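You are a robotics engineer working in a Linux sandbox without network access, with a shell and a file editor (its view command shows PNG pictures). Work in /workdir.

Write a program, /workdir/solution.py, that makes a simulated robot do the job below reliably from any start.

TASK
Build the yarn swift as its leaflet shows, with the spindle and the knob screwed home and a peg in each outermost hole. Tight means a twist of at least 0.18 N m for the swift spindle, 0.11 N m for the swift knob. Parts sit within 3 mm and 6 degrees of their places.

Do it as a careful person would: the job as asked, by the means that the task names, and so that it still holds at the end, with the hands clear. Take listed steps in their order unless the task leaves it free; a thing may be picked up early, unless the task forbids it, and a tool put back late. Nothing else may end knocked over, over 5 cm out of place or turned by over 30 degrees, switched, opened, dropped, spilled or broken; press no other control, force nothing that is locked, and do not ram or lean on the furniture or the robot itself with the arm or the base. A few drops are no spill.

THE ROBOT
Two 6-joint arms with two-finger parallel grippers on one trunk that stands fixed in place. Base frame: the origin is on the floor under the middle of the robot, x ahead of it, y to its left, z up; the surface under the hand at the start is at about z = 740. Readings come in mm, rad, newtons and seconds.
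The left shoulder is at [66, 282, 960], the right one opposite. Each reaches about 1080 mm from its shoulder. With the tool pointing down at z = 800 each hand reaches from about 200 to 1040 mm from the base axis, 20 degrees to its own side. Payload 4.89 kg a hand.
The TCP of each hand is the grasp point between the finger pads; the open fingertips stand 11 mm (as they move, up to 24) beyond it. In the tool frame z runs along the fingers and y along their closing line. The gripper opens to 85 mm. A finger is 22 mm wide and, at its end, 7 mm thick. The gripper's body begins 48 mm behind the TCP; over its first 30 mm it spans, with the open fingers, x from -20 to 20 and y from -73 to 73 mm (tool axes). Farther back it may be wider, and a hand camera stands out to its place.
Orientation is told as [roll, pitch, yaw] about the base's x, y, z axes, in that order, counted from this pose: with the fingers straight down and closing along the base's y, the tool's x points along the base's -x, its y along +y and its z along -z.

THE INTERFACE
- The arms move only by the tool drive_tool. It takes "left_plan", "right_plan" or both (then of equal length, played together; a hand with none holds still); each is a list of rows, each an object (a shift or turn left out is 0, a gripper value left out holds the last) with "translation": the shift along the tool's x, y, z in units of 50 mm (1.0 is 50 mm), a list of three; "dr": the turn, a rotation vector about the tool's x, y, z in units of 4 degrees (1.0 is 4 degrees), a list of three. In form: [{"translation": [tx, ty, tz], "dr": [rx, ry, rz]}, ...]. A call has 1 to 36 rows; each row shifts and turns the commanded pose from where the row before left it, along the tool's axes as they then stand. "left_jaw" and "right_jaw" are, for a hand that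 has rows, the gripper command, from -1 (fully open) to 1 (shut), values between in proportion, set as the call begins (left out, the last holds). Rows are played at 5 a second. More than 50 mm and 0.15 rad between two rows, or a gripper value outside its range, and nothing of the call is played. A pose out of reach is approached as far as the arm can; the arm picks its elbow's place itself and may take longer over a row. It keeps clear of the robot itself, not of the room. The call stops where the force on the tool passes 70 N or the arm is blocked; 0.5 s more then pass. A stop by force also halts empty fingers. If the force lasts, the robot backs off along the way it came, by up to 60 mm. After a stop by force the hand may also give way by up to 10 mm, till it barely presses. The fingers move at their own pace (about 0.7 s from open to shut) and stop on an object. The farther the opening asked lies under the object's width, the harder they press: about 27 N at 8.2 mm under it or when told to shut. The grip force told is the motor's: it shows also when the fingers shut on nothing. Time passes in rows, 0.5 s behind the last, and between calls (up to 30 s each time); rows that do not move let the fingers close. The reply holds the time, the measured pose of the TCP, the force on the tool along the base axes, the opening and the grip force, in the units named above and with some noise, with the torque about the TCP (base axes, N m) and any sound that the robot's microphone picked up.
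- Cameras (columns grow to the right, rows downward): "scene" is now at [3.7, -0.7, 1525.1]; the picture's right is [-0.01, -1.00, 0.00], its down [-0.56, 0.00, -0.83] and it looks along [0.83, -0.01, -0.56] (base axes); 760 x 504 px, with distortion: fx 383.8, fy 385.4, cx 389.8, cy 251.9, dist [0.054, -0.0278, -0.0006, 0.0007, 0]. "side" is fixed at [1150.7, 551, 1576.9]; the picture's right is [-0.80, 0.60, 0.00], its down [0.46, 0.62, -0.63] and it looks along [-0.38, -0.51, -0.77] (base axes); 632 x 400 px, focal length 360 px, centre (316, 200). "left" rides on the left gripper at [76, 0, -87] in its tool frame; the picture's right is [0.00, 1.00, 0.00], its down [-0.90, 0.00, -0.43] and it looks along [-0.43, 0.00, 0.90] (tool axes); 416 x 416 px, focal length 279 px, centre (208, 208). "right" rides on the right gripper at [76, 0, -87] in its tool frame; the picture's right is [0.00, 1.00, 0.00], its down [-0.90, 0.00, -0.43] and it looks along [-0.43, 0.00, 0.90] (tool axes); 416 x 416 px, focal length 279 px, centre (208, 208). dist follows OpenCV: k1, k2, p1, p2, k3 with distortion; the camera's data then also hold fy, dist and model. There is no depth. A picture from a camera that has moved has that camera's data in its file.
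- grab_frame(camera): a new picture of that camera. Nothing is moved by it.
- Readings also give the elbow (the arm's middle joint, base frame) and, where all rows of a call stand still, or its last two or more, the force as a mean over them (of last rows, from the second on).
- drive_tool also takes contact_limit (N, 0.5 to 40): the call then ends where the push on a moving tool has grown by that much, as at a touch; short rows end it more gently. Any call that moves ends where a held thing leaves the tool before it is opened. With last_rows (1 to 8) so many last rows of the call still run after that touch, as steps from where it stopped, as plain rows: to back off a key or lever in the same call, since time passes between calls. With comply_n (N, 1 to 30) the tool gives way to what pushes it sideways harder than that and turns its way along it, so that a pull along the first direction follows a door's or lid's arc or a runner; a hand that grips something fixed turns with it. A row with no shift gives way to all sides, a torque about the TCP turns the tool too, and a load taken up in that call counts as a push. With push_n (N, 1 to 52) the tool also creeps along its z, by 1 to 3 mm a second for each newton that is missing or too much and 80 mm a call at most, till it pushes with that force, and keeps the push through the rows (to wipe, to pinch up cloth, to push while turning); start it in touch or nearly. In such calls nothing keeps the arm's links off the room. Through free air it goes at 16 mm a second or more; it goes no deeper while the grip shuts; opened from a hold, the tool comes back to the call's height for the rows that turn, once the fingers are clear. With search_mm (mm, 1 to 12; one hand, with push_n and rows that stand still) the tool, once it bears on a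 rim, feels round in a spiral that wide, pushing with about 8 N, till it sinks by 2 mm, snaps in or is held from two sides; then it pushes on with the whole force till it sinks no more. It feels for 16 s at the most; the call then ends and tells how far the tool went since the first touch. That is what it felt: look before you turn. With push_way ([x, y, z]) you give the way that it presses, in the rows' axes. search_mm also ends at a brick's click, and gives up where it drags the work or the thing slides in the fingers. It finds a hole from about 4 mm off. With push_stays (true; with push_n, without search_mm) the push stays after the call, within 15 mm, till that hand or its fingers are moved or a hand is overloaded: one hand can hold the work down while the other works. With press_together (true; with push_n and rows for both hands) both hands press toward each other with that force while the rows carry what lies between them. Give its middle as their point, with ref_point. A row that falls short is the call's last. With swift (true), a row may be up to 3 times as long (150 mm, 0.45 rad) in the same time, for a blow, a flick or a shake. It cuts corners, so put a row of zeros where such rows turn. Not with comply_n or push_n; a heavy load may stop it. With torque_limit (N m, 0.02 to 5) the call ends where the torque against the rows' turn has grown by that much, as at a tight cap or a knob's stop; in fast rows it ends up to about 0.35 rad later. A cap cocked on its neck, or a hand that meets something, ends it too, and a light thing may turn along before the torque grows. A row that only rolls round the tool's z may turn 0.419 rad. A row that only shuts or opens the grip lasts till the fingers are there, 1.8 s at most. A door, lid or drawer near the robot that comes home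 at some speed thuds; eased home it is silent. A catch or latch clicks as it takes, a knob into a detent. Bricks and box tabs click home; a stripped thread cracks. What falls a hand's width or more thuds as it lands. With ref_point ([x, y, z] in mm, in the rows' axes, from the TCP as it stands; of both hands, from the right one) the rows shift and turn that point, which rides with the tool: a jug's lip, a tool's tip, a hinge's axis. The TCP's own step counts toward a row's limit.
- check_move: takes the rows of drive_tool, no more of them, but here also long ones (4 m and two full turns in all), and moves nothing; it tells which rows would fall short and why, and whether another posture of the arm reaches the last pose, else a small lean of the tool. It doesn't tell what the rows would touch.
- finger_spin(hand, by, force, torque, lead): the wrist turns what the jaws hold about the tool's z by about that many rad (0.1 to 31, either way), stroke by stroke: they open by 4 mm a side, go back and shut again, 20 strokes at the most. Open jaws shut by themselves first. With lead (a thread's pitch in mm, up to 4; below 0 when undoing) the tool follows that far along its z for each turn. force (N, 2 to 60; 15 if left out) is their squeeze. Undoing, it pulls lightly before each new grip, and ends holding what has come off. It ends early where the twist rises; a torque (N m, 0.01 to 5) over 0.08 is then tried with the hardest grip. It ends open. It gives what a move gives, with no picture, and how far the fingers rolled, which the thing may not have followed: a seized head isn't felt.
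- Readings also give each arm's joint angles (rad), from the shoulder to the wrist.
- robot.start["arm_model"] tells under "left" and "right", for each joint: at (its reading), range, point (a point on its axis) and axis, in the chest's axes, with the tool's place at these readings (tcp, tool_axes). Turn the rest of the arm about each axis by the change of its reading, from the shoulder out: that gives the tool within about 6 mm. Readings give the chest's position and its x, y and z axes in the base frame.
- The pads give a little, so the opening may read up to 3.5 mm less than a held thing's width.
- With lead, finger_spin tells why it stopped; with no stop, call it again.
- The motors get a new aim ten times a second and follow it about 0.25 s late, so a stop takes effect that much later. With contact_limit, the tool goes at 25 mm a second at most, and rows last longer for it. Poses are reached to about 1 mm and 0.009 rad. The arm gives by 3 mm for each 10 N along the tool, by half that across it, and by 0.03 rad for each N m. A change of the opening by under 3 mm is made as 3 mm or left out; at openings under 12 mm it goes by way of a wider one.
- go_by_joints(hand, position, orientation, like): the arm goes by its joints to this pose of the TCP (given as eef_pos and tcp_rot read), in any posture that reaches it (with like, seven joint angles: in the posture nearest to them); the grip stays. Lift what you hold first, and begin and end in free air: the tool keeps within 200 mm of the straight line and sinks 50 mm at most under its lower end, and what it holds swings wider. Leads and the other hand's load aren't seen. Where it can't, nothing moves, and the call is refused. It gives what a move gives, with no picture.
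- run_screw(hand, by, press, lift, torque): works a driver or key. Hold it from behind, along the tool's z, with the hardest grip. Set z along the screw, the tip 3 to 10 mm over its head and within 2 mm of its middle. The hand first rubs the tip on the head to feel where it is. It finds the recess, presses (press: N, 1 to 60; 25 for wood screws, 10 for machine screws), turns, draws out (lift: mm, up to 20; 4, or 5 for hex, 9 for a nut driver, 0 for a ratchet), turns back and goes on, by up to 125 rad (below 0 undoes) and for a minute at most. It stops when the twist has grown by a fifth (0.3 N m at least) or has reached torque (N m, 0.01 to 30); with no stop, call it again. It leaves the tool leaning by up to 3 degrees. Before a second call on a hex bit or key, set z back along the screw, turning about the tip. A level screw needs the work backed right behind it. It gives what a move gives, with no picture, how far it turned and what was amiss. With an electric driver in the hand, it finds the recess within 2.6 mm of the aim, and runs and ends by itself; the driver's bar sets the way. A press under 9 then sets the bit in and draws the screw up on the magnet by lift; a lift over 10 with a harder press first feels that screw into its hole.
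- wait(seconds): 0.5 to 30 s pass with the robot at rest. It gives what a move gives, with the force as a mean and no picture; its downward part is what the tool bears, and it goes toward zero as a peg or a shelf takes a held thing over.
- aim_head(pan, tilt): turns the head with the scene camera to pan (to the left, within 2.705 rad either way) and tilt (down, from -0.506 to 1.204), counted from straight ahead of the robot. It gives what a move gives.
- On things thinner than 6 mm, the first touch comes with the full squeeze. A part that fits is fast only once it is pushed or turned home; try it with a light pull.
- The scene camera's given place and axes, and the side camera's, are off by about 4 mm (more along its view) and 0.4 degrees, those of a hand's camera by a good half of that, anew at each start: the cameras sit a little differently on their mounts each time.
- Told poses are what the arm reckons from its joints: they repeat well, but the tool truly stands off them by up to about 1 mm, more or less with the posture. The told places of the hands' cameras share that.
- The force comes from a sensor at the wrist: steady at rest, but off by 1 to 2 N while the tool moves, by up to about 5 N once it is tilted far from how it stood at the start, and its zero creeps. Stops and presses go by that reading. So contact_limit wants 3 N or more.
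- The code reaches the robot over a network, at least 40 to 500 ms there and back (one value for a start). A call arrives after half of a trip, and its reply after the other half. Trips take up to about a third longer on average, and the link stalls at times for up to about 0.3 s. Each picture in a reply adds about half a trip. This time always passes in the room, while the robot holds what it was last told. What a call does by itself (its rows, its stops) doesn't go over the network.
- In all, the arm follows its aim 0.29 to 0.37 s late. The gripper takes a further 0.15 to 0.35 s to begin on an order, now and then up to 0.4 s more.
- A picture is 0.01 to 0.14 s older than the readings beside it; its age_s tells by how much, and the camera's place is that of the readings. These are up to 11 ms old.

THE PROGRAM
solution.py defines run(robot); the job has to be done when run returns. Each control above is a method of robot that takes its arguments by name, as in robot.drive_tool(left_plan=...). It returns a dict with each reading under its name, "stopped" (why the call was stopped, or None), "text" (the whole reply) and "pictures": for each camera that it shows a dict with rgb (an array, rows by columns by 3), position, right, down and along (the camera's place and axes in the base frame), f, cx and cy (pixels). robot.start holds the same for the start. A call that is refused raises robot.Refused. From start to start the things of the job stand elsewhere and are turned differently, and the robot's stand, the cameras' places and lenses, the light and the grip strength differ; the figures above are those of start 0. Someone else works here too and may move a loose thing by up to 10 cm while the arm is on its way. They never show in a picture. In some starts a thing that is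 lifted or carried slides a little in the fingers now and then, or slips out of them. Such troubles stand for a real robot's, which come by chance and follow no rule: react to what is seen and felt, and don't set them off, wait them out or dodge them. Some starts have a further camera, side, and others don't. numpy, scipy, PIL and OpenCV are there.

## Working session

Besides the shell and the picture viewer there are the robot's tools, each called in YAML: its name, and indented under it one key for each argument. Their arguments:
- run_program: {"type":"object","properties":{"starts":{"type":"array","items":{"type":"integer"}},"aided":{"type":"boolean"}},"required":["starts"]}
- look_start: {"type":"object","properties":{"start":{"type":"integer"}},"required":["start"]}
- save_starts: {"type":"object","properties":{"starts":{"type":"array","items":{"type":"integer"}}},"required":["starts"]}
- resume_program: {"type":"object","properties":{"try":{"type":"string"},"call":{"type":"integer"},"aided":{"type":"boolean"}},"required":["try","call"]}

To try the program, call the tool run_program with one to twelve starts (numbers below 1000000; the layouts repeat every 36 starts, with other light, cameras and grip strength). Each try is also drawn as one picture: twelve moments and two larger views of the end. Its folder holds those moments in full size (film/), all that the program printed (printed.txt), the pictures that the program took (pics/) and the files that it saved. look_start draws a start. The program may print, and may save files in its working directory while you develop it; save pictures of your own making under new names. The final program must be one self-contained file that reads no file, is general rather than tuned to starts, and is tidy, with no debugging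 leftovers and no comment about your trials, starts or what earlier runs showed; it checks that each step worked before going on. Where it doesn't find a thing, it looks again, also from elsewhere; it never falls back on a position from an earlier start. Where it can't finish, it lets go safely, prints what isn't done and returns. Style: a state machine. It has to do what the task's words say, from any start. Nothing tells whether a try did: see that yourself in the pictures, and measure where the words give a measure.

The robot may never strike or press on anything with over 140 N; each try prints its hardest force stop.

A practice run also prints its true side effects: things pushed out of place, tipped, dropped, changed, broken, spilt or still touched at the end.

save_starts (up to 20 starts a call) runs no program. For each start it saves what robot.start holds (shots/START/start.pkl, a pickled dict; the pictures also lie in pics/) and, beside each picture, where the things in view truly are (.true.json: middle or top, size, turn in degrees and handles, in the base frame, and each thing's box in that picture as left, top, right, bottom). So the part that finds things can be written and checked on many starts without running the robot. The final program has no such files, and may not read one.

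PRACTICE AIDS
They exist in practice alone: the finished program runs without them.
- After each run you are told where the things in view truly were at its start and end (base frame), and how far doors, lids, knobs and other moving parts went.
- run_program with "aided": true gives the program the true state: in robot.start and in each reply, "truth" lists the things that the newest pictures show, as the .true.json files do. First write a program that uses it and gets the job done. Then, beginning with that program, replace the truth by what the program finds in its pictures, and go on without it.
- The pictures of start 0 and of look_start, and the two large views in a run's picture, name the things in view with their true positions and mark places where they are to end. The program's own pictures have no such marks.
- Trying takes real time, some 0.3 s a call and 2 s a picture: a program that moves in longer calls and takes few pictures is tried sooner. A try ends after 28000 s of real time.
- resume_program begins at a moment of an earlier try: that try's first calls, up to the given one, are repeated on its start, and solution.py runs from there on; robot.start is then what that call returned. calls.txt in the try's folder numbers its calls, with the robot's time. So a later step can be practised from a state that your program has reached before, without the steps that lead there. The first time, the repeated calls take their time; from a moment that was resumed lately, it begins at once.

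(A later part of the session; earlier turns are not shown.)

```bash
cd /workdir && cat src/d_pictures.py src/e_finding.py
```

```text
# --------------------------------------------------------------------------
# Pictures, and fitting the parts' models to them
# --------------------------------------------------------------------------

# Each colour is a streak from one (ln R/G, ln B/G) to another, counted from the board's
# green, with a width and a range of brightness as a multiple of the board's.
COLOURS = {
    "green": ((-0.08, 0.02), (0.02, -0.08), 0.07, (0.0, 9.0)),
    "white": ((0.13, 0.07), (0.24, -0.03), 0.07, (0.7, 9.0)),
    "steel": ((0.16, 0.06), (0.24, 0.00), 0.07, (0.0, 9.0)),
    "pale": ((0.29, -0.16), (0.43, -0.50), 0.075, (0.0, 9.0)),
    "brown": ((0.44, -0.15), (0.60, -0.52), 0.075, (0.0, 1.15)),
    "red": ((0.64, -0.20), (0.84, -0.55), 0.12, (0.0, 9.0)),
    "yellow": ((0.34, -0.80), (0.50, -1.90), 0.16, (0.0, 9.0)),
}
# How far a fit may expect a part to be off: three shifts, then three turns.
FREE = (15, 15, 15, 0.4, 0.4, 0.4)
RESTING = (15, 15, 0.25, 0.002, 0.002, 0.4)
FIXED = (0.01, 0.01, 0.01, 1e-4, 1e-4, 1e-4)


def sample(image, pixels):
    """The image's values at (rows, columns, 2) sub-pixel places."""
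    return cv2.remap(image, pixels.astype(np.float32), None, cv2.INTER_LINEAR, borderMode=cv2.BORDER_REPLICATE)


class Camera:
    """What is known about a camera beyond its told data."""

    def __init__(self):
        self.correction = np.eye(4)  # its true pose in the frame of its told pose
        self.green, self.brightness = np.array([-0.15, -0.1]), 110.0  # how it sees the board


class View:
    """One picture. Parts held by the hand that took it are remembered as they then were."""

    def __init__(self, picture, camera, board, hand=None):
        self.camera, self.hand = camera, hand
        self.told = pose(picture["position"], np.stack([picture[k] for k in ("right", "down", "along")], 1))
        self.focal = np.array([picture["f"], picture.get("fy", picture["f"])])
        self.centre = np.array([picture["cx"], picture["cy"]]) - 0.5
        self.rgb = np.asarray(picture["rgb"], np.float32)
        if picture.get("dist") is not None:
            matrix = np.array([[self.focal[0], 0, self.centre[0]], [0, self.focal[1], self.centre[1]], [0, 0, 1]])
            self.rgb = cv2.undistort(self.rgb, matrix, np.array(picture["dist"], float))
        self.clear = np.zeros(self.rgb.shape[:2], np.uint8)
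        self.clear[3:-3, 3:-3] = 1
        self.held = Part("held", hand.held.shape, hand.held.pose) if hand and hand.held else None
        if hand:
            self.mask_gripper(hand.tool, hand.gap)
        smooth = cv2.GaussianBlur(self.rgb, (0, 0), 0.7) + 4
        self.chroma = np.log(smooth[..., ::2] / smooth[..., 1:2])
        self.brightness = smooth.mean(-1)
        self.balance(board)
        self.maps = {}

    @property
    def pose(self):
        return self.told @ self.camera.correction

    def project(self, points):
        at = self.pose
        local = (points - at[:3, 3]) @ at[:3, :3]
        return local[..., :2] / np.maximum(local[..., 2:], 1) * self.focal + self.centre, local[..., 2]

    def shows(self, points):
        pixels, depth = self.project(points)
        limit = np.array(self.clear.shape[::-1]) - 1
        columns, rows = np.moveaxis(np.clip(np.round(pixels), 0, limit).astype(int), -1, 0)
        return (self.clear[rows, columns] > 0) & (depth > 10)

    def mask_gripper(self, tool, gap):
        spheres = gripper_spheres(gap)
        pixels, depth = self.project(carry(tool, spheres[:, :3]))
        covered = np.zeros_like(self.clear)
        for side in (1, -1):
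            finger = (spheres[:, 3] == 0) & (side * spheres[:, 1] >= 0)
            cv2.fillConvexPoly(covered, cv2.convexHull(np.round(pixels[finger]).astype(np.int32)), 1)
        for pixel, distance, radius in zip(pixels, depth, spheres[:, 3]):
            if radius and distance > 2 * radius:
                cv2.circle(covered, tuple(int(c) for c in pixel), int(radius * self.focal[0] / distance), 1, -1)
        self.clear[cv2.dilate(covered, np.ones((9, 9), np.uint8)) > 0] = 0

    def balance(self, board):
        """Takes the colour cast and the exposure from the bare part of the board."""
        points = carry(board.pose, grid(range(-170, 171, 10), range(-370, 371, 10), [BOARD_SIZE[2] / 2]))
        pixels = self.project(points[self.shows(points)])[0][None]
        if pixels.size > 200:
            chroma, brightness = sample(self.chroma, pixels)[0], sample(self.brightness, pixels)[0]
            bare = (chroma[:, 0] < min(np.percentile(chroma[:, 0], 20) + 0.05, 0)) & (brightness > 35)
            if bare.sum() > 50:
                self.camera.green, self.camera.brightness = np.median(chroma[bare], 0), np.median(brightness[bare])
        self.chroma -= self.camera.green
        self.brightness /= self.camera.brightness

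    def likeness(self, colour):
        """How much each pixel looks like this colour, from 0 to 1."""
        if colour not in self.maps:
            first, last, width, (darkest, brightest) = COLOURS[colour]
            offset, streak = self.chroma - np.float32(first), np.subtract(last, first, dtype=np.float32)
            share = np.clip(offset @ streak / (streak @ streak), 0, 1)
            distance = np.sum((offset - share[..., None] * streak) ** 2, -1) / width ** 2
            lit = np.clip(1 + 4 * np.minimum(self.brightness - darkest, brightest - self.brightness), 0, 1)
            self.maps[colour] = (lit / (1 + distance ** 2)).astype(np.float32)
        return self.maps[colour]

    def unhidden(self, points, parts):
        """Which points are in the picture with none of these parts in front of them."""
        seen = self.shows(points)
        if parts and seen.any():
            steps = np.cumsum(np.linspace(2, 8, 24))
            rays = points[seen, None] + steps[:, None] * unit(self.pose[:3, 3] - points[seen])[:, None]
            seen[seen] = clearance(rays, np.minimum(0.2 * steps - 0.6, 1.5), parts, 1.0) > 0
        return seen


@dataclass
class Edge:
    """Points along one kind of edge of a part, with their outward normals in a picture.

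    slack is the width in pixels of a thin side face, either rim of which may be what shows.
    """
    colour: str
    kind: str
    points: np.ndarray
    normals: np.ndarray
    slack: np.ndarray

    def keep(self, chosen):
        self.points, self.normals, self.slack = self.points[chosen], self.normals[chosen], self.slack[chosen]


def outline(view, part):
    """The edges of the part as this view sees them."""
    shape, edges, hulls = part.shape, [], []
    eye = carry(inverse(part.pose), view.pose[None, :3, 3])[0]
    for body, colour in shape.bodies:
        pixels, depth = view.project(carry(part.pose, body.corners))
        if depth.min() < 10:
            return []
        order = cv2.convexHull(pixels.astype(np.float32), returnPoints=False)[:, 0]
        order = np.append(order, order[0])
        sides = np.diff(pixels[order], axis=0)
        normals = unit(sides[:, ::-1] * [1, -1])
        hulls.append((normals, np.sum(normals * pixels[order[:-1]], -1)))
        lengths = np.append(0, np.cumsum(norm(sides)))
        places = np.arange(1.5, lengths[-1], max(4.0, lengths[-1] / 150))
        side = np.searchsorted(lengths, places) - 1
        share = (places - lengths[side]) / np.diff(lengths)[side]
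        a, b = order[side], order[side + 1]
        share = share * depth[a] / (share * depth[a] + (1 - share) * depth[b])
        local = body.corners[a] + share[:, None] * (body.corners[b] - body.corners[a])
        points, slack = carry(part.pose, local), np.zeros(len(local))
        if shape.is_bar or shape is WASHER:
            local[:, 2] = np.clip(eye[2], body.corners[:, 2].min(), body.corners[:, 2].max())
            slack = np.sum((view.project(points)[0] - view.project(carry(part.pose, local))[0]) * normals[side], -1)
        edges.append(Edge(colour, "outer", points, normals[side], np.where(slack < 7, slack, 0)))
    for index, edge in enumerate(edges):
        for normals, offsets in hulls[:index] + hulls[index + 1:]:
            edge.keep(((view.project(edge.points)[0] + edge.normals) @ normals.T - offsets).max(-1) > 0.3)
    for kind, points, along in shape.marks(eye):
        points, along = carry(part.pose, points), along @ part.pose[:3, :3].T
        normals = unit((view.project(points + along)[0] - view.project(points)[0])[:, ::-1] * [1, -1])
        edges.append(Edge(shape.colour, kind, points, normals, np.zeros(len(points))))
        edges[-1].keep(view.unhidden(points, [part]))
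    return edges


def find_edge(view, edge, reach):
    """Where in the picture each of the edge's points shows, and how plainly (0 to 1)."""
    pixels, normals = view.project(edge.points)[0], edge.normals
    offsets = np.arange(-reach - 3, reach + 4)
    places = pixels[:, None] + offsets[:, None] * normals[:, None]
    along = normals[:, None, ::-1] * [1, -1]
    rgb = sum(sample(view.rgb, places + shift * along) for shift in (-1, 0, 1)) / 3
    like = sum(sample(view.likeness(edge.colour), places + shift * along) for shift in (-1, 1)) / 2
    inside, outside = (like[:, :-6] + like[:, 1:-5]) / 2, (like[:, 5:-1] + like[:, 6:]) / 2
    contrast = norm(rgb[:, 2:-4] - rgb[:, 4:-2]) / (norm(rgb[:, 2:-4] + rgb[:, 4:-2]) + 60)
    contrast = np.minimum(contrast / 0.08, 1)
    if edge.kind == "blank":
        return pixels, np.clip(0.7 - contrast[:, reach - 2:reach + 3].max(1), 0, 1)
    plain = inside * contrast
    if edge.kind == "outer":
        plain = np.maximum(inside - outside, 0.45 * plain) * (0.5 + 0.5 * contrast)
    rows = np.arange(len(pixels))
    best = np.argmax(plain * np.exp(-0.5 * (offsets[3:-3] / (reach + 0.5)) ** 2), 1)
    window = rgb[rows[:, None], best[:, None] + np.arange(7)]
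    slope = np.sum(np.diff(window, axis=1) * unit(window[:, 5] - window[:, 1])[:, None], -1)
    slope = np.maximum(slope - 0.4 * slope[:, 1:5].max(1, keepdims=True), 0) + 1e-6
    offset = offsets[3 + best] + slope @ np.arange(-2.5, 3) / slope.sum(1)
    return pixels + offset[:, None] * normals, plain[rows, best]


class Match:
    """The edge points of some parts that one view sees, and where it shows them."""

    def __init__(self, view, parts, others, reach):
        self.view, edges = view, []
        if view.held and view.hand.held not in parts:
            others = others + [view.held]
        for part in parts:
            own = outline(view, part)
            if own:
                seen = view.unhidden(np.vstack([edge.points for edge in own]),
                                     [other for other in parts + others if other is not part])
                for edge, chosen in zip(own, np.split(seen, np.cumsum([len(edge.points) for edge in own]))):
                    edge.keep(chosen)
                edges += [edge for edge in own if len(edge.points)]
        self.size = sum(len(edge.points) for edge in edges)
        if edges:
            self.points, self.normals, self.slack = (np.concatenate([getattr(edge, name) for edge in edges])
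                                                     for name in ("points", "normals", "slack"))
            self.kinds = np.concatenate([[edge.kind] * len(edge.points) for edge in edges])
            self.found, self.plain = map(np.concatenate, zip(*(find_edge(view, edge, reach) for edge in edges)))

    def errors(self):
        errors = np.sum((self.found - self.view.project(self.points)[0]) * self.normals, -1)
        errors = np.where(errors < -self.slack / 2, errors + self.slack, errors)
        return errors * (self.kinds != "blank")

    def equations(self, middle, scale):
        """Normal equations for a shift and turn of the parts about middle, and of the camera."""
        at, errors = self.view.pose, self.errors()
        pixels, depth = self.view.project(self.points)
        local = np.column_stack([self.normals * self.view.focal,
                                 np.sum(self.normals * (self.view.centre - pixels), -1)]) / depth[:, None]
        slopes = local @ at[:3, :3].T
        jacobian = np.hstack([slopes, np.cross(self.points - middle, slopes), -local,
                              np.cross(local, (self.points - at[:3, 3]) @ at[:3, :3])])
        weights = np.maximum(self.plain - 0.15, 0) / (1 + (errors / scale) ** 2) ** 2
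        weights *= 4 * min(1, 40 / self.size) * (self.kinds != "blank") / (1 + np.minimum(self.slack, 2))
        return jacobian.T @ (weights[:, None] * jacobian), jacobian.T @ (weights * errors)


def fit(parts, views, others=(), leeway=FREE, reaches=(10, 5, 3, 2), calibrate=None, frame=np.eye(3)):
    """Moves the parts, as one body, onto their edges in the views; returns how well they fit (0 to 1).

    The leeway counts along the axes of frame, and edges are sought within each of the reaches
    (pixels) in turn. With calibrate, that camera's mounting is fitted along with the parts.
    """
    parts, others = list(parts), [other for other in others if other not in parts and other.pose is not None]
    mounting = [2.5] * 3 + [0.005] * 3 if calibrate else [1e-6] * 6
    basis = np.kron(np.eye(4), frame)
    stiffness = basis @ np.diag(np.array([*leeway, *mounting], float) ** -2) @ basis.T
    total = np.zeros(12)
    for reach in reaches:
        matches = [match for match in (Match(view, parts, others, reach) for view in views) if match.size]
        if sum(match.size for match in matches) < 8:
            return 0.0
        for scale in (0.9 * reach, 0.6 * reach, 0.4 * reach):
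            middle = parts[0].position
            normal, right = map(sum, zip(*(match.equations(middle, scale) for match in matches)))
            step = np.linalg.solve(normal + stiffness, right - stiffness @ total)
            total += step
            change = moved(turned(np.eye(4), turn(step[3:6]), middle), step[:3])
            for part in parts:
                part.pose = change @ part.pose
            for match in matches:
                match.points = carry(change, match.points)
            if calibrate:
                calibrate.correction = calibrate.correction @ pose(step[6:9], turn(step[9:]))
    support = np.concatenate([np.minimum(match.plain / 0.5, 1) / (1 + (match.errors() / 1.5) ** 4)
                              for match in matches])
    outer = np.concatenate([match.kinds == "outer" for match in matches])
    marks = (support[~outer].sum() + 3) / ((~outer).sum() + 3)
    return float(support[outer].sum() / (outer.sum() + 3) * (0.65 + 0.35 * marks))
# --------------------------------------------------------------------------
# Finding things whose place is not known
# --------------------------------------------------------------------------

GOOD_FIT = 0.5


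def ground(board, point):
    """The height of the board or the table at this point."""
    local = carry(inverse(board.pose), np.asarray(point, float)[None])[0]
    return BOARD_TOP if np.all(np.abs(local[:2]) < BOARD_SIZE[:2] / 2) else TABLE_TOP


def laid(shape, position, rotation, floor):
    """The pose of a shape that is turned like this and touches the floor."""
    return pose((position[0], position[1], floor - (shape.surface @ rotation[2]).min()), rotation)


def colour_map(views, colour, cells, heights, known):
    """How much the cells (rows, columns, 2) show this colour, but for the known parts that have it."""
    total, count = np.zeros((2, *cells.shape[:2]), np.float32)
    alike = {"brown": ("brown", "red"), "red": ("brown", "red")}.get(colour, (colour,))
    for view in views:
        explained = np.zeros_like(view.clear)
        for part in known + [view.held] * bool(view.held):
            for body, shade in part.shape.bodies:
                pixels, depth = view.project(carry(part.pose, body.corners))
                if shade in alike and depth.min() > 10:
                    cv2.fillConvexPoly(explained, cv2.convexHull(np.round(pixels).astype(np.int32)), 1)
        like = view.likeness(colour) * (cv2.dilate(explained, np.ones((5, 5), np.uint8)) == 0)
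        if colour == "pale":
            like = like - 2 * np.clip(0.7 - view.brightness / cv2.blur(view.brightness, (17, 17)), 0, 1)
        for height in heights:
            points = np.dstack([cells, np.full(cells.shape[:2], height)])
            seen = view.shows(points)
            total += seen * sample(like, view.project(points)[0])
            count += seen
    return total / (count + 0.3)


def stencil(length, width, yaw, cell, holes=()):
    """Weights that answer to a patch of this size with a border of another colour."""
    half = int(np.hypot(length, width) / 2 / cell) + 6
    x, y = np.mgrid[-half:half + 1, -half:half + 1] * cell
    along, across = x * np.cos(yaw) + y * np.sin(yaw), y * np.cos(yaw) - x * np.sin(yaw)
    if length == width:
        excess = np.hypot(along, across) - width / 2
    else:
        excess = np.maximum(np.abs(along) - length / 2, np.abs(across) - width / 2)
    inside, border = excess < 0, (excess > 2 * cell) & (excess < 5.5 * cell)
    weights = inside / inside.sum() - 0.8 * border / border.sum()
    for place in holes:
        hole = np.hypot(along - place, across) < 3.5
        weights += 0.6 / len(holes) * (inside / inside.sum() - hole / hole.sum())
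    return weights.astype(np.float32)


def peaks(image, cells, length, width, yaws, count, holes=()):
    """The places and turns at which such a patch shows best: [(x, y, yaw)]."""
    cell = cells[1, 0, 0] - cells[0, 0, 0]
    answers = np.array([cv2.filter2D(image, -1, stencil(length, width, yaw, cell, holes),
                                     borderType=cv2.BORDER_CONSTANT) for yaw in yaws])
    best, found = answers.max(0), []
    while len(found) < count and best.max() > 0.12:
        index = np.unravel_index(best.argmax(), best.shape)
        yaw = yaws[answers[(slice(None), *index)].argmax()]
        found.append((*cells[index], yaw))
        offset = (cells - cells[index]) @ turn(UP * yaw)[:2, :2]
        best[(np.abs(offset[..., 0]) < 0.3 * length + 8) & (np.abs(offset[..., 1]) < 0.5 * width + 6)] = 0
    return found


def cells_within(low, high, cell):
    return np.stack(np.mgrid[low[0]:high[0]:cell, low[1]:high[1]:cell], -1)


def work_area(board):
    return cells_within(board.position - [280, 560, 0], board.position + [236, 560, 0], 2.0)


def best_views(views, point, count=4):
    """The nearest few of the views that show this point."""
    showing = [view for view in views if view.shows(point)]
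    return sorted(showing, key=lambda view: norm(view.pose[:3, 3] - point))[:count]


def attitudes(shape, yaw):
    """The ways in which a shape may come to rest, as rotations."""
    def around(tilt, count):
        return [turn(UP * (yaw + 2 * np.pi * i / count)) @ turn(LEFT * tilt * DEG) for i in range(count)]

    if shape.is_bar:
        return [turn(UP * yaw) @ turn(AHEAD * roll * DEG) for roll in (0, 180, 25, -25, 155, -155, 90, -90)]
    if shape is WASHER:
        return around(0, 1) + around(25, 3) + around(90, 3)
    if shape is KNOB:
        return around(0, 1) + around(180, 1) + around(90, 8)
    if shape is SPINDLE:
        return around(0, 1) + around(90, 10) + around(45, 6)
    return around(0, 1) + around(90, 2)


def sunk(part, others):
    """How deep the part would lie in the table or in these others, but for those that have a hole for it."""
    fitting = {PEG: (HOLDER, ARM), SPINDLE: (CROSS_FOOT, SWIFT_FOOT)}.get(part.shape, ()) if part.axis[2] > 0.95 else ()
    solid = [other for other in others if other.shape not in fitting]
    return -clearance(carry(part.pose, part.shape.surface), 0.0, solid, 1.0)


def settle(part, views, others, board, score):
    """Lays the part flat on the board or the table if the pictures allow it; returns its fit."""
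    rotation, others = part.pose[:3, :3], [other for other in others if other is not part]
    faces = [sign * rotation[:, i] for i in ((1, 2) if part.shape.is_bar else (2,)) for sign in (1, -1)]
    upper = max(faces, key=lambda face: face[2])
    floor = ground(board, part.position) + HOLDER_FLOOR * (part.shape is PEG)
    flat = Part(part.name, part.shape, laid(part.shape, part.position, swing(upper, UP) @ rotation, floor))
    if angle_between(upper, UP) < 35 * DEG and abs(flat.position[2] - part.position[2]) < 7:
        flat_score = fit([flat], views, others, RESTING, (5, 3, 2))
        if flat_score > score - 0.06 and sunk(flat, others + [board]) < 2.5:
            part.pose = flat.pose
            return max(score, flat_score + 0.02)
    return score


def oddness(part, others):
    """How much a fit counts less because the part would hardly rest like this."""
    tilt = angle_between(part.axis, UP) / DEG
    restful = (0, 90) if part.shape in (PEG, SPINDLE) else (0, 90, 180)
    leaning = min(min(abs(tilt - rest) for rest in restful) / 25, 1)
    return 0.06 * leaning + 0.03 * max(sunk(part, others) - 3, 0)


def recognise(part, views, others, board, spot, yaw, lift=0.0):
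    """Tries each way of lying at a spot and gives the part the best; returns how well it fits."""
    others = [other for other in others if other is not part and other.pose is not None]
    solid, guesses = others + [board], [part.pose] * (part.pose is not None)
    for rotation in attitudes(part.shape, yaw):
        middle = np.array([*spot[:2], 0]) - rotation @ part.shape.middle
        guesses.append(laid(part.shape, middle, rotation, ground(board, middle) + lift))
    trials = [Part(part.name, part.shape, guess) for guess in guesses]
    trials = [(fit([trial], views, others, FREE, (10, 8, 4)) - oddness(trial, solid), trial) for trial in trials]
    finalists = []
    for _, trial in sorted(trials, key=lambda trial: -trial[0])[:4]:
        score = settle(trial, views, others, board, fit([trial], views, others, FREE, (6, 4, 3, 2)))
        finalists.append((score - oddness(trial, solid), trial.pose))
    score, part.pose = max(finalists, key=lambda finalist: finalist[0])
    if part.shape is WASHER and part.axis[2] < 0:
        part.pose = part.pose @ FLIP
    return score


def search(part, views, others, board, lift=0.0):
    """Looks for the part all over the board and round it; returns how well the best find fits."""
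    shape = part.shape
    others = [other for other in others if other is not part and other.pose is not None]
    cells = work_area(board)
    yaws = np.arange(0, np.pi, 3 * DEG)
    if shape.is_bar:
        holes = sorted({middle[0] for middle, _, _ in shape.rims}) if shape is ARM else ()
        patches = [([shape.size[2]], *shape.size[:2], yaws, holes)]
    elif shape is PEG:
        patches = [([35, 55, 75, 95], 13, 13, [0.0], ()), ([4], 95, 13, yaws[::3], ())]
    else:
        patches = [([min(shape.radius, 30) / 2], shape.band[2], shape.band[2], [0.0], ())]
    finds = [(0.0, None)]
    for heights, length, width, turns, holes in patches:
        heights = np.add(heights, BOARD_TOP + lift)
        image = colour_map(views, shape.colour, cells, heights, others)
        for x, y, yaw in peaks(image, cells, length, width, turns, 4, holes):
            trial = Part(part.name, shape)
            score = recognise(trial, best_views(views, np.array([x, y, heights.mean()])), others, board,
                              (x, y), yaw, lift + HOLDER_FLOOR * (len(heights) > 1))
            finds.append((score, trial.pose))
            if max(score for score, _ in finds) > 0.75:
                break
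    score, at = max(finds, key=lambda find: find[0])
    part.pose = at if score > GOOD_FIT else None
    return score


def find_board(board, view):
    cells = cells_within((400, -900), (1300, 900), 5.0)
    image = colour_map([view], "green", cells, [BOARD_TOP], [])
    for x, y, yaw in peaks(image, cells, *BOARD_SIZE[:2], np.arange(-20, 21, 2) * DEG, 1):
        board.pose = laid(BOARD, (x, y), turn(UP * yaw), TABLE_TOP)
        return fit([board], [view], (), RESTING, (10, 6, 3))
    return 0.0


def find_holder(holder, pegs, views, others, board):
    """The holder has the board's colour, so it is looked for under the row of pegs."""
    places = np.array([peg.position for peg in pegs])
    middle = places.mean(0)
    along = np.linalg.svd(places - middle)[2][0]
    trials = []
    for way in (along, -along):
        first = middle + way * ((places - middle) @ way).min()
        trial = Part(holder.name, HOLDER, laid(HOLDER, first + 50 * way, turn(UP * bearing(way)), BOARD_TOP))
        score = fit([trial], best_views(views, middle), others, (1, 1, 0.2, 0.002, 0.002, 0.01), (3, 2))
        trials.append((score, trial.pose))
    holder.pose = max(trials, key=lambda trial: trial[0])[1]


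def tell_feet_apart(swift_foot, cross_foot, views, others):
    """The feet differ only by the insert in the notch of the swift foot."""
    def insert_shows(at):
        views_of_it = best_views(views, at[:3, 3])
        plain, insert = (fit([Part("foot", shape, at)], views_of_it, others, FIXED, (2,))
                         for shape in (CROSS_FOOT, SWIFT_FOOT))
        return (at[2, 2] > 0.5) * (1 + insert - plain)

    if insert_shows(cross_foot.pose) > insert_shows(swift_foot.pose):
        swift_foot.pose, cross_foot.pose = cross_foot.pose, swift_foot.pose
```

```bash
cd /workdir && cat src/f_planning.py
```

```text
# --------------------------------------------------------------------------
# The scene, and planning grips and paths in it
# --------------------------------------------------------------------------

APPROACH = 45.0  # the straight stretch before a grip and after letting go
CROSSWISE = pose(rotation=turn(UP * np.pi / 2)) @ FLIP


class Scene:
    """Where everything is believed to be. A pose of None means that it has to be looked for."""

    def __init__(self):
        self.board = Part("board", BOARD, pose((800, 100, BOARD_TOP - BOARD_SIZE[2] / 2)))
        self.holder, self.leaflet = Part("peg holder", HOLDER), Part("leaflet", LEAFLET)
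        self.foot, self.cross_foot = Part("swift foot", SWIFT_FOOT), Part("cross foot", CROSS_FOOT)
        self.spindle, self.knob = Part("spindle", SPINDLE), Part("knob", KNOB)
        self.arms = [Part("arm", ARM) for _ in range(2)]
        self.washers = [Part("washer", WASHER) for _ in range(2)]
        self.pegs = [Part("peg", PEG) for _ in range(4)]
        self.parts = [self.foot, self.cross_foot, *self.arms, *self.pegs, self.spindle, *self.washers, self.knob]
        self.built = []  # the parts that are in their places
        self.site = None  # the swift foot's place

    def things(self, *without):
        everything = [*self.parts, self.holder, self.board, self.leaflet]
        return [thing for thing in everything if thing.pose is not None and thing not in without]

    def loose(self):
        return [part for part in self.parts if part not in self.built]

    def in_holder(self, part):
        return part.shape is PEG and part.axis[2] > 0.95 and self.holder.distance(part.position - 42 * UP) < 0

    def room_at_site(self, site, shape, points):
        """How much nearer than it should a loose part (its points) is to where the swift will stand."""
        local = np.abs((points - site[..., None, :3, 3]) @ site[..., :3, :3])[..., :2]
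        along, across = local.max(-1), local.min(-1)
        reach, margin = (172, 16) if shape in (WASHER, KNOB) else (120, 28)
        return np.hypot(np.maximum(along - reach, 0), np.maximum(across - 20, 0)).min(-1) - margin

    def in_the_way(self):
        """The loose parts that lie where the swift is to stand."""
        site = self.foot.pose if self.built else self.site
        return [part for part in self.loose() if part is not self.foot and part.shape is not PEG
                and self.room_at_site(site, part.shape, carry(part.pose, part.shape.surface)) < 0]

    def choose_site(self):
        """A place on the board that both hands reach well and that calls for the least clearing."""
        sites = np.array([self.board.pose @ pose((x, y, 13.5), turn(UP * yaw * DEG))
                          for x, y, yaw in grid(range(-80, 41, 10), range(-130, 131, 10), range(0, 90, 15))])
        ends = carry(inverse(self.board.pose) @ sites, grid((-120, 120), (-20, 20), [0]))
        ends = np.concatenate([ends, carry(inverse(self.board.pose) @ sites @ CROSSWISE,
                                           grid((-120, 120), (-20, 20), [0]))], 1)
        sites = sites[np.all(np.abs(ends[..., :2]) < BOARD_SIZE[:2] / 2 - 8, (1, 2))]
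        spots = carry(sites, np.vstack([[0, 0, 90], ring(PEG_RADIUS, 100, 4)]))
        tools = moved(np.broadcast_to(pose(rotation=TOOL_DOWN), (*spots.shape[:2], 4, 4)), spots)
        left, right = ((np.maximum(Posture(side, tools).stretch - 700, 0) / 110) ** 2 for side in (1, -1))
        cost = 2 * np.minimum(left, right)[:, 0] + 0.3 * (left + right)[:, 0] + np.minimum(left, right).mean(1)
        for part in self.loose():
            if part.shape is PEG:
                cost += np.maximum(225 - norm(sites[:, :2, 3] - part.position[:2]), 0) / 15
            elif part is not self.foot:
                room = self.room_at_site(sites, part.shape, carry(part.pose, part.shape.surface))
                cost += np.where(room < 4, 3.0 if part.shape.is_bar else 2.0, 0.5 * np.exp(-np.abs(room) / 15))
        cost += 20 * (self.room_at_site(sites, HOLDER, carry(self.holder.pose, HOLDER.surface)) < 10)
        sites = [sites[cost.argmin()] @ pose(rotation=turn(UP * quarter * np.pi / 2)) for quarter in range(4)]
        self.site = max(sites, key=lambda site: site[:3, 0] @ self.foot.pose[:3, 0])

    def free_places(self, part, rotations):
        """Poses with costs for putting the part aside, turned in one of these ways (with costs)."""
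        spots = carry(self.board.pose, grid(range(-140, 141, 20), range(-340, 341, 20), [0]))
        others, site = self.things(part, self.board), self.foot.pose if self.built else self.site
        places = []
        for rotation, penalty in rotations:
            poses = moved(np.broadcast_to(laid(part.shape, (0, 0), rotation, BOARD_TOP), (len(spots), 4, 4)),
                          spots * [1, 1, 0])
            points = carry(poses, part.shape.surface[::3])
            local = carry(inverse(self.board.pose), points.reshape(-1, 3)).reshape(points.shape)
            edge = (BOARD_SIZE[:2] / 2 - np.abs(local[..., :2])).min((1, 2)) + 60 * part.shape.is_bar
            room = np.min([other.distance(points).min(-1) for other in others], 0)
            if part is not self.foot:
                room = np.minimum(room, self.room_at_site(site, part.shape, points) + 5)
            reach = sum(np.maximum(norm(spots[:, :2] - [60, 420 * side]) - 850, 0) for side in (1, -1))
            cost = (penalty + 2 * np.exp(-room / 25) + 2 * np.exp(-edge / 25) + reach / 100
                    + norm(spots - part.position) / 600)
            places += [(poses[i], cost[i]) for i in np.argsort(cost) if room[i] > 12 and edge[i] > 15][:8]
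        return places


@dataclass
class Grip:
    """A part's pose in the tool frame, and its width between the pads."""
    at: np.ndarray
    width: float
    cost: float
    lean: float


@dataclass
class Move:
    """A hand takes a part by a grip, opened by so much, and brings it to a goal."""
    hand: Hand
    part: Part
    grip: Grip
    opening: float
    goal: np.ndarray
    cost: float


def grip_at(tip, along, closing, width, cost, lean):
    """The grip whose fingers point along and end at tip, all in the part's frame."""
    return Grip(inverse(pose(tip - along * fingertip(width), axes(along, np.cross(closing, along)))), width, cost, lean)


def bar_grips(part):
    rotation, size = part.pose[:3, :3], part.shape.size
    upright = 2 if abs(rotation[2, 2]) > abs(rotation[2, 1]) else 1
    upper, closing = np.eye(3)[upright] * np.sign(rotation[2, upright]), np.eye(3)[3 - upright]
    deep = min(size[upright] - 2.5, 16)
    if upright == 1:
        holds = [(36, deep, 0), (60, deep, 1)]
    elif upper[2] > 0:
        holds = [(0, deep, 0), (20, deep - 2, 1), (45, deep - 4, 2), (70, deep - 4, 3)]
    else:
        holds = [(0, 9, 0), (0, 5.5, 0.2), (35, deep - 2, 2), (60, deep - 4, 3)]
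    return [grip_at(AHEAD * place + upper * (size[upright] / 2 - depth + 11 * np.sin(abs(lean))),
                    turn(closing * lean) @ -upper, way * closing, size[3 - upright], cost + abs(lean), lean)
            for offset, depth, cost in holds for place in {offset, -offset}
            for lean in np.array([0, 8, -8, 18, -18, 30, -30]) * DEG for way in (1, -1)]


def round_grips(part):
    shape, rotation = part.shape, part.pose[:3, :3]
    low, high, width = shape.band
    band = np.linspace(low, high, 29)[:, None] * UP
    level = bearing(rotation.T @ np.cross(part.axis, UP if abs(part.axis[2]) < 0.999 else AHEAD))
    tilt = angle_between(part.axis, UP) / DEG
    leans = np.unique(np.append(np.arange(-180, 180, 15), [8, -8, tilt, -tilt]).round()) * DEG
    stations = {PEG: (12, 0), SPINDLE: (-14.5, -10)}.get(shape, ((low + high) / 2,))
    grips = []
    for lean in leans:
        closings = [heading(level + i * 15 * DEG) for i in range(24)]
        closings = [closing for closing in closings if abs(rotation[2] @ closing) < 0.45
                    and rotation[2] @ turn(closing * lean) @ UP > 0.68]
        for station, depth, offset in grid(stations, (24, 14, 9, 6, 2.5, 1), (0, 5, -5) if lean else (0,)):
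            if not closings:
                break
            along = turn(LEFT * lean) @ -UP
            tip = UP * station + along * depth + np.cross(LEFT, along) * offset
            grip = grip_at(tip, along, LEFT, width, 0, lean)
            touch = carry(grip.at, band) - UP * fingertip(width)
            overlap = (high - low) * np.mean((np.abs(touch[:, 0]) < 10) & (touch[:, 2] < 0) & (touch[:, 2] > -36))
            bulk = gripper_spheres(width)
            bulk = bulk[bulk[:, 3] > 0]
            if overlap > 4 and (shape.distance(carry(inverse(grip.at), bulk[:, :3])) - bulk[:, 3]).min() > 2:
                cost = (1.5 * (1 - min(overlap, 24) / min(high - low, 24)) + abs(offset) / 25
                        + 0.03 * max(8 - depth, 0) + 0.01 * abs(station - stations[0]))
                grips += [Grip(grip.at @ pose(rotation=turn(UP * (np.pi / 2 - bearing(closing)))), width,
                               cost + 2 * abs(rotation[2] @ closing), lean) for closing in closings]
    return grips


def turns_of(shape, at):
    """The poses that are as good as this one for a part of this shape."""
    count = 2 if shape.is_bar else 24
    return [at @ pose(rotation=turn(UP * 2 * np.pi * i / count)) for i in range(count)]


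class Planner:
    def __init__(self, scene, hands):
        self.scene, self.hands = scene, hands

    def other(self, hand):
        return self.hands[hand is self.hands[0]]

    def room(self, hand, tools, gap, *without):
        return clearance(*hand.spheres(tools, gap), self.scene.things(*without), 25.0)

    def cramp(self, hand, tools, gap, width, part):
        """The cost of the tight places for fingers that come to these poses and shut; inf where they can't."""
        tools = np.asarray(tools)
        ways = np.stack([backed(tools, back) for back in (0, 9, 20, 32, APPROACH)], 1)
        sides = np.minimum(self.room(hand, ways, gap, part, self.scene.board).min(-1),
                           self.room(hand, tools, width, part, self.scene.board))
        below = clearance(*hand.spheres(tools, width), [self.scene.board], 25.0)
        possible = (np.minimum(sides, below) > 0.9) & Posture(hand.side, ways).reachable.all(-1)
        return np.where(possible, np.exp(-sides / 4) + 0.5 * np.exp(-below / 2), np.inf)

    def picks(self, hand, part, grips):
        """The grips by which the hand can take the part, cheapest first: (cost, grip, opening)."""
        tools = np.array([part.pose @ inverse(grip.at) for grip in grips])
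        costs = Posture(hand.side, tools).strain() + [grip.cost for grip in grips]
        order = [i for i in np.argsort(costs) if np.isfinite(costs[i])]
        for first in range(0, len(order), 40):
            batch, width = order[first:first + 40], grips[0].width
            cramps = np.array([self.cramp(hand, tools[batch], width + extra, width, part) + penalty
                               for extra, penalty in ((16, 0), (8, 0.5))])
            for i, cramp in zip(batch, cramps.T):
                if np.isfinite(cramp.min()):
                    yield costs[i], cramp.min(), grips[i], width + (16, 8)[cramp.argmin()]

    def delivery(self, hand, part, grip, goals, rise, start):
        """The cheapest of the goals (pose, cost) for a part that is held by this grip: (cost, pose)."""
        tools = np.array([goal for goal, _ in goals]) @ inverse(grip.at)
        posture = Posture(hand.side, tools)
        costs = (posture.strain() + [cost for _, cost in goals] + 0.15 * np.abs(posture.roll - start)
                 + 3 * np.abs(tools[:, 2, 1]) * (not part.shape.is_bar))
        costs[~Posture(hand.side, moved(tools, UP * rise)).reachable | (tools[:, 2, 2] > -0.66)] = np.inf
        order = [i for i in np.argsort(costs)[:24] if np.isfinite(costs[i])]
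        if not order:
            return np.inf, None
        above = np.stack([moved(tools[order], UP * height) for height in np.arange(10, rise + 10, 12)], 1)
        costs = costs[order] + self.cramp(hand, tools[order], grip.width + 10, grip.width, part)
        costs[self.room(hand, above, grip.width, part).min(-1) < 2] = np.inf
        return costs.min(), goals[order[costs.argmin()]][0]

    def move(self, part, goals, rise=20.0, straight=False):
        """The best way to bring a part down onto one of the goals from this height, or None.

        With straight, the tool has to point along the part's axis.
        """
        grips = bar_grips(part) if part.shape.is_bar else round_grips(part)
        grips = [grip for grip in grips if not (straight and grip.lean)
                 and any(goal[2, :3] @ grip.at[2, :3] < -0.66 for goal, _ in goals)]
        best = Move(None, part, None, 0, None, np.inf)
        for hand in self.hands if grips else []:
            for cost, cramp, grip, opening in itertools.islice(self.picks(hand, part, grips), 50):
                if cost >= best.cost:
                    break
                roll = Posture(hand.side, part.pose @ inverse(grip.at)).roll
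                rest, goal = self.delivery(hand, part, grip, goals, rise, roll)
                if cost + cramp + rest < best.cost:
                    best = Move(hand, part, grip, opening, goal, cost + cramp + rest)
        return best if best.hand else None

    def hindrance(self, part):
        """A loose part that leans on this one, or else the nearest that may keep the fingers from it."""
        raised = np.vstack([carry(moved(part.pose, UP * rise), part.shape.surface) for rise in (5, 15, 30)])
        rooms = {other: min(other.distance(raised).min(),
                            min(Part("", part.shape, moved(part.pose, UP * rise)).distance(
                                carry(other.pose, other.shape.surface)).min() for rise in (5, 15, 30)))
                 for other in self.scene.loose() if other is not part and not self.scene.in_holder(other)}
        return min(rooms.items(), key=lambda item: item[1], default=(None, np.inf))

    def apart(self, hand, tools, gap, spheres):
        """The room between the hand's arm at these poses and those spheres."""
        points, radii = hand.spheres(tools, gap)
        mine, theirs = (np.flatnonzero((r > 0) | (np.arange(len(r)) % 7 == 0)) for r in (radii, spheres[1]))
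        points, radii = points[..., mine, :], radii[mine]
        room = np.full(points.shape[:-2], 100.0)
        low, high = points.reshape(-1, 3).min(0) - 170, points.reshape(-1, 3).max(0) + 170
        for middle, radius in zip(spheres[0][theirs], spheres[1][theirs]):
            if np.all((middle > low) & (middle < high)):
                room = np.minimum(room, (norm(points - middle) - radii).min(-1) - radius)
        return room

    def is_clear(self, hand, tool):
        """Whether the hand, with what it holds, has room at this pose."""
        points = carry(tool @ hand.grip, hand.held.shape.surface)
        return min(self.room(hand, tool, hand.gap, hand.held),
                   clearance(points, 0.0, self.scene.things(hand.held))) > 12

    def path(self, hand, end, gap):
        """Waypoints of the lowest clear way to a tool pose, or None."""
        start, held = hand.aim, hand.held
        inward = unit([60, 420 * hand.side, 0] - end[:3, 3] * [1, 1, 0]), unit(-start[:3, 3] * [1, 1, 0])
        routes = [[end]]
        for rise, pull in grid((0, 20, 45, 75, 110, 150, 200), (0, 70)):
            height = max(start[2, 3], end[2, 3]) + rise
            routes.append([moved(start, UP * (height - start[2, 3]) + pull * inward[1]),
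                           moved(end, UP * (height - end[2, 3]) + pull * inward[0]), end])
        for route in routes:
            tools = [start]
            for waypoint in route:
                tools += sweep(hand.side, tools[-1], waypoint, 12, 0.06)
            tools = np.array(tools)
            posture = Posture(hand.side, tools)
            if not np.all(posture.reachable | (posture.stretch <= posture.stretch[0]) & ~posture.reachable[0]):
                continue
            room = self.room(hand, tools, gap, held)
            if held:
                room = np.minimum(room, clearance(carry(tools @ hand.grip, held.shape.surface), 0.0,
                                                  self.scene.things(held), 25.0))
            room = np.minimum(room, self.apart(hand, tools, gap, self.other(hand).spheres()) - 8)
            needed = 12.0
            for i in (0, -1):
                away = norm(tools[:, :2, 3] - tools[i, :2, 3]) + 100 * norm(tools[:, :3, 0] - tools[i, :3, 0])
                needed = np.minimum(needed, min(room[i], 12) - 1.5 + 0.3 * away)
            if np.all(room >= needed) and room[-1] > 0:
                return [w for w, before in zip(route, [start] + route) if np.abs(w - before).max() > 1e-6] or [end]
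        return None

    def viewpoints(self, hand, points, distance, count, without=(), slant=0.0):
        """Tool poses, far apart, from which the hand's camera sees these points: (cost, poses)."""
        middle = points.mean(0)
        outward = unit((middle - [60, 420 * hand.side, 0]) * [1, 1, 0])
        ray = CAMERA_MOUNT[:3, :3] @ [0, np.sin(slant), np.cos(slant)]
        tools, costs = [], []
        for azimuth, lean, scale in grid(range(-180, 180, 30), (0, 15, 30), (1, 1.25, 1.6)):
            rotation = turn(np.cross(outward, UP) * lean * DEG) @ turn(UP * azimuth * DEG) @ TOOL_DOWN
            tools.append(pose(middle - rotation @ (CAMERA_MOUNT[:3, 3] + ray * distance * scale), rotation))
            costs.append(1.5 * (scale - 1) + abs(azimuth) / 900)
        tools = np.array(tools)
        eyes = (tools @ CAMERA_MOUNT)[:, :3, 3]
        steps = np.cumsum(np.linspace(3, 10, 20))
        rays = points[:, None] + steps[:, None] * unit(eyes[:, None] - points)[:, :, None]
        hidden = (clearance(rays, 0.0, self.scene.things(*without), 1.0) < 0).mean(-1)
        costs = costs + Posture(hand.side, tools).strain() + 4 * hidden
        costs[self.room(hand, tools, WIDEST) < 14] = np.inf
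        chosen, total = [], 0.0
        for _ in range(count):
            best = costs.argmin()
            chosen.append(tools[best])
            total += costs[best]
            costs = costs + 3 * np.maximum(1 - angle_between(eyes - middle, eyes[best] - middle) / (45 * DEG), 0)
        rolls = Posture(hand.side, chosen).roll
        order = np.argsort(rolls * np.sign(rolls.mean() - Posture(hand.side, hand.aim).roll + 1e-6))
        return total, [chosen[i] for i in order]

    def hold(self, hand, screwing):
        """Where the shut hand can press a foot down while the other hand spins at that pose: (cost, pose)."""
        foot, tools, tip = self.scene.foot.pose, [], gripper_spheres(0.0)
        tip = tip[tip[:, 3] == 0, :3]
        for quarter, azimuth, lean, roll in grid(range(4), (0, 45, -45, 75, -75, 95, -95), (45, 55, 64), range(4)):
            outward = foot[:3, :3] @ heading(quarter * np.pi / 2)
            away = turn(UP * azimuth * DEG) @ outward
            along = -away * np.sin(lean * DEG) - UP * np.cos(lean * DEG)
            rotation = axes(along, away) @ turn(UP * roll * np.pi / 2)
            heights = tip @ rotation[2]
            lowest = tip[heights < heights.min() + 0.1].mean(0)
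            spot = foot[:3, 3] + 103 * outward + 12 * np.sin(azimuth * DEG) * np.cross(UP, outward) + 9 * UP
            tools.append(pose(spot - rotation @ lowest, rotation))
        tools = np.array(tools)
        tools = tools[Posture(hand.side, tools).reachable & Posture(hand.side, backed(tools, 70)).reachable]
        if not len(tools):
            return np.inf, None
        spinning = self.other(hand).spheres([screwing @ pose(rotation=turn(UP * i * np.pi / 6)) for i in range(12)], 50)
        spinning = spinning[0].reshape(-1, 3), np.tile(spinning[1], 12)
        ways = np.stack([backed(moved(tools, 5 * UP), back) for back in (-4, 10, 25, 45, 70)], 1)
        room = np.minimum(self.room(hand, ways, 0.0, self.scene.foot, self.scene.cross_foot).min(-1),
                          self.apart(hand, tools, 0.0, spinning) - 6)
        posture = Posture(hand.side, tools)
        sideways = np.sum(tools[:, :3, 2] * posture.across, -1)
        costs = np.where(room > 3, posture.strain() + 4 * np.exp(-room / 8) + 2 * sideways ** 4, np.inf)
        return costs.min(), tools[costs.argmin()]

    def turning(self, arms, change):
        """A hand and a pose from which it can grip one of the arms and turn them like this."""
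        options = []
        for hand, arm, place, way in itertools.product(self.hands, arms, (85, -85), (1, -1)):
            tool = pose(arm.position + place * arm.pose[:3, 0] + UP * (fingertip(30) - 4),
                        axes(-UP, way * arm.pose[:3, 0]))
            cost = Posture(hand.side, [tool, change @ tool]).strain().sum() + self.cramp(hand, [tool], 46, 30, arm)[0]
            options.append((cost, hand, tool))
        cost, hand, tool = min(options, key=lambda option: option[0])
        if not np.isfinite(cost):
            raise Setback("there is no room to turn the arms")
        return hand, tool
```

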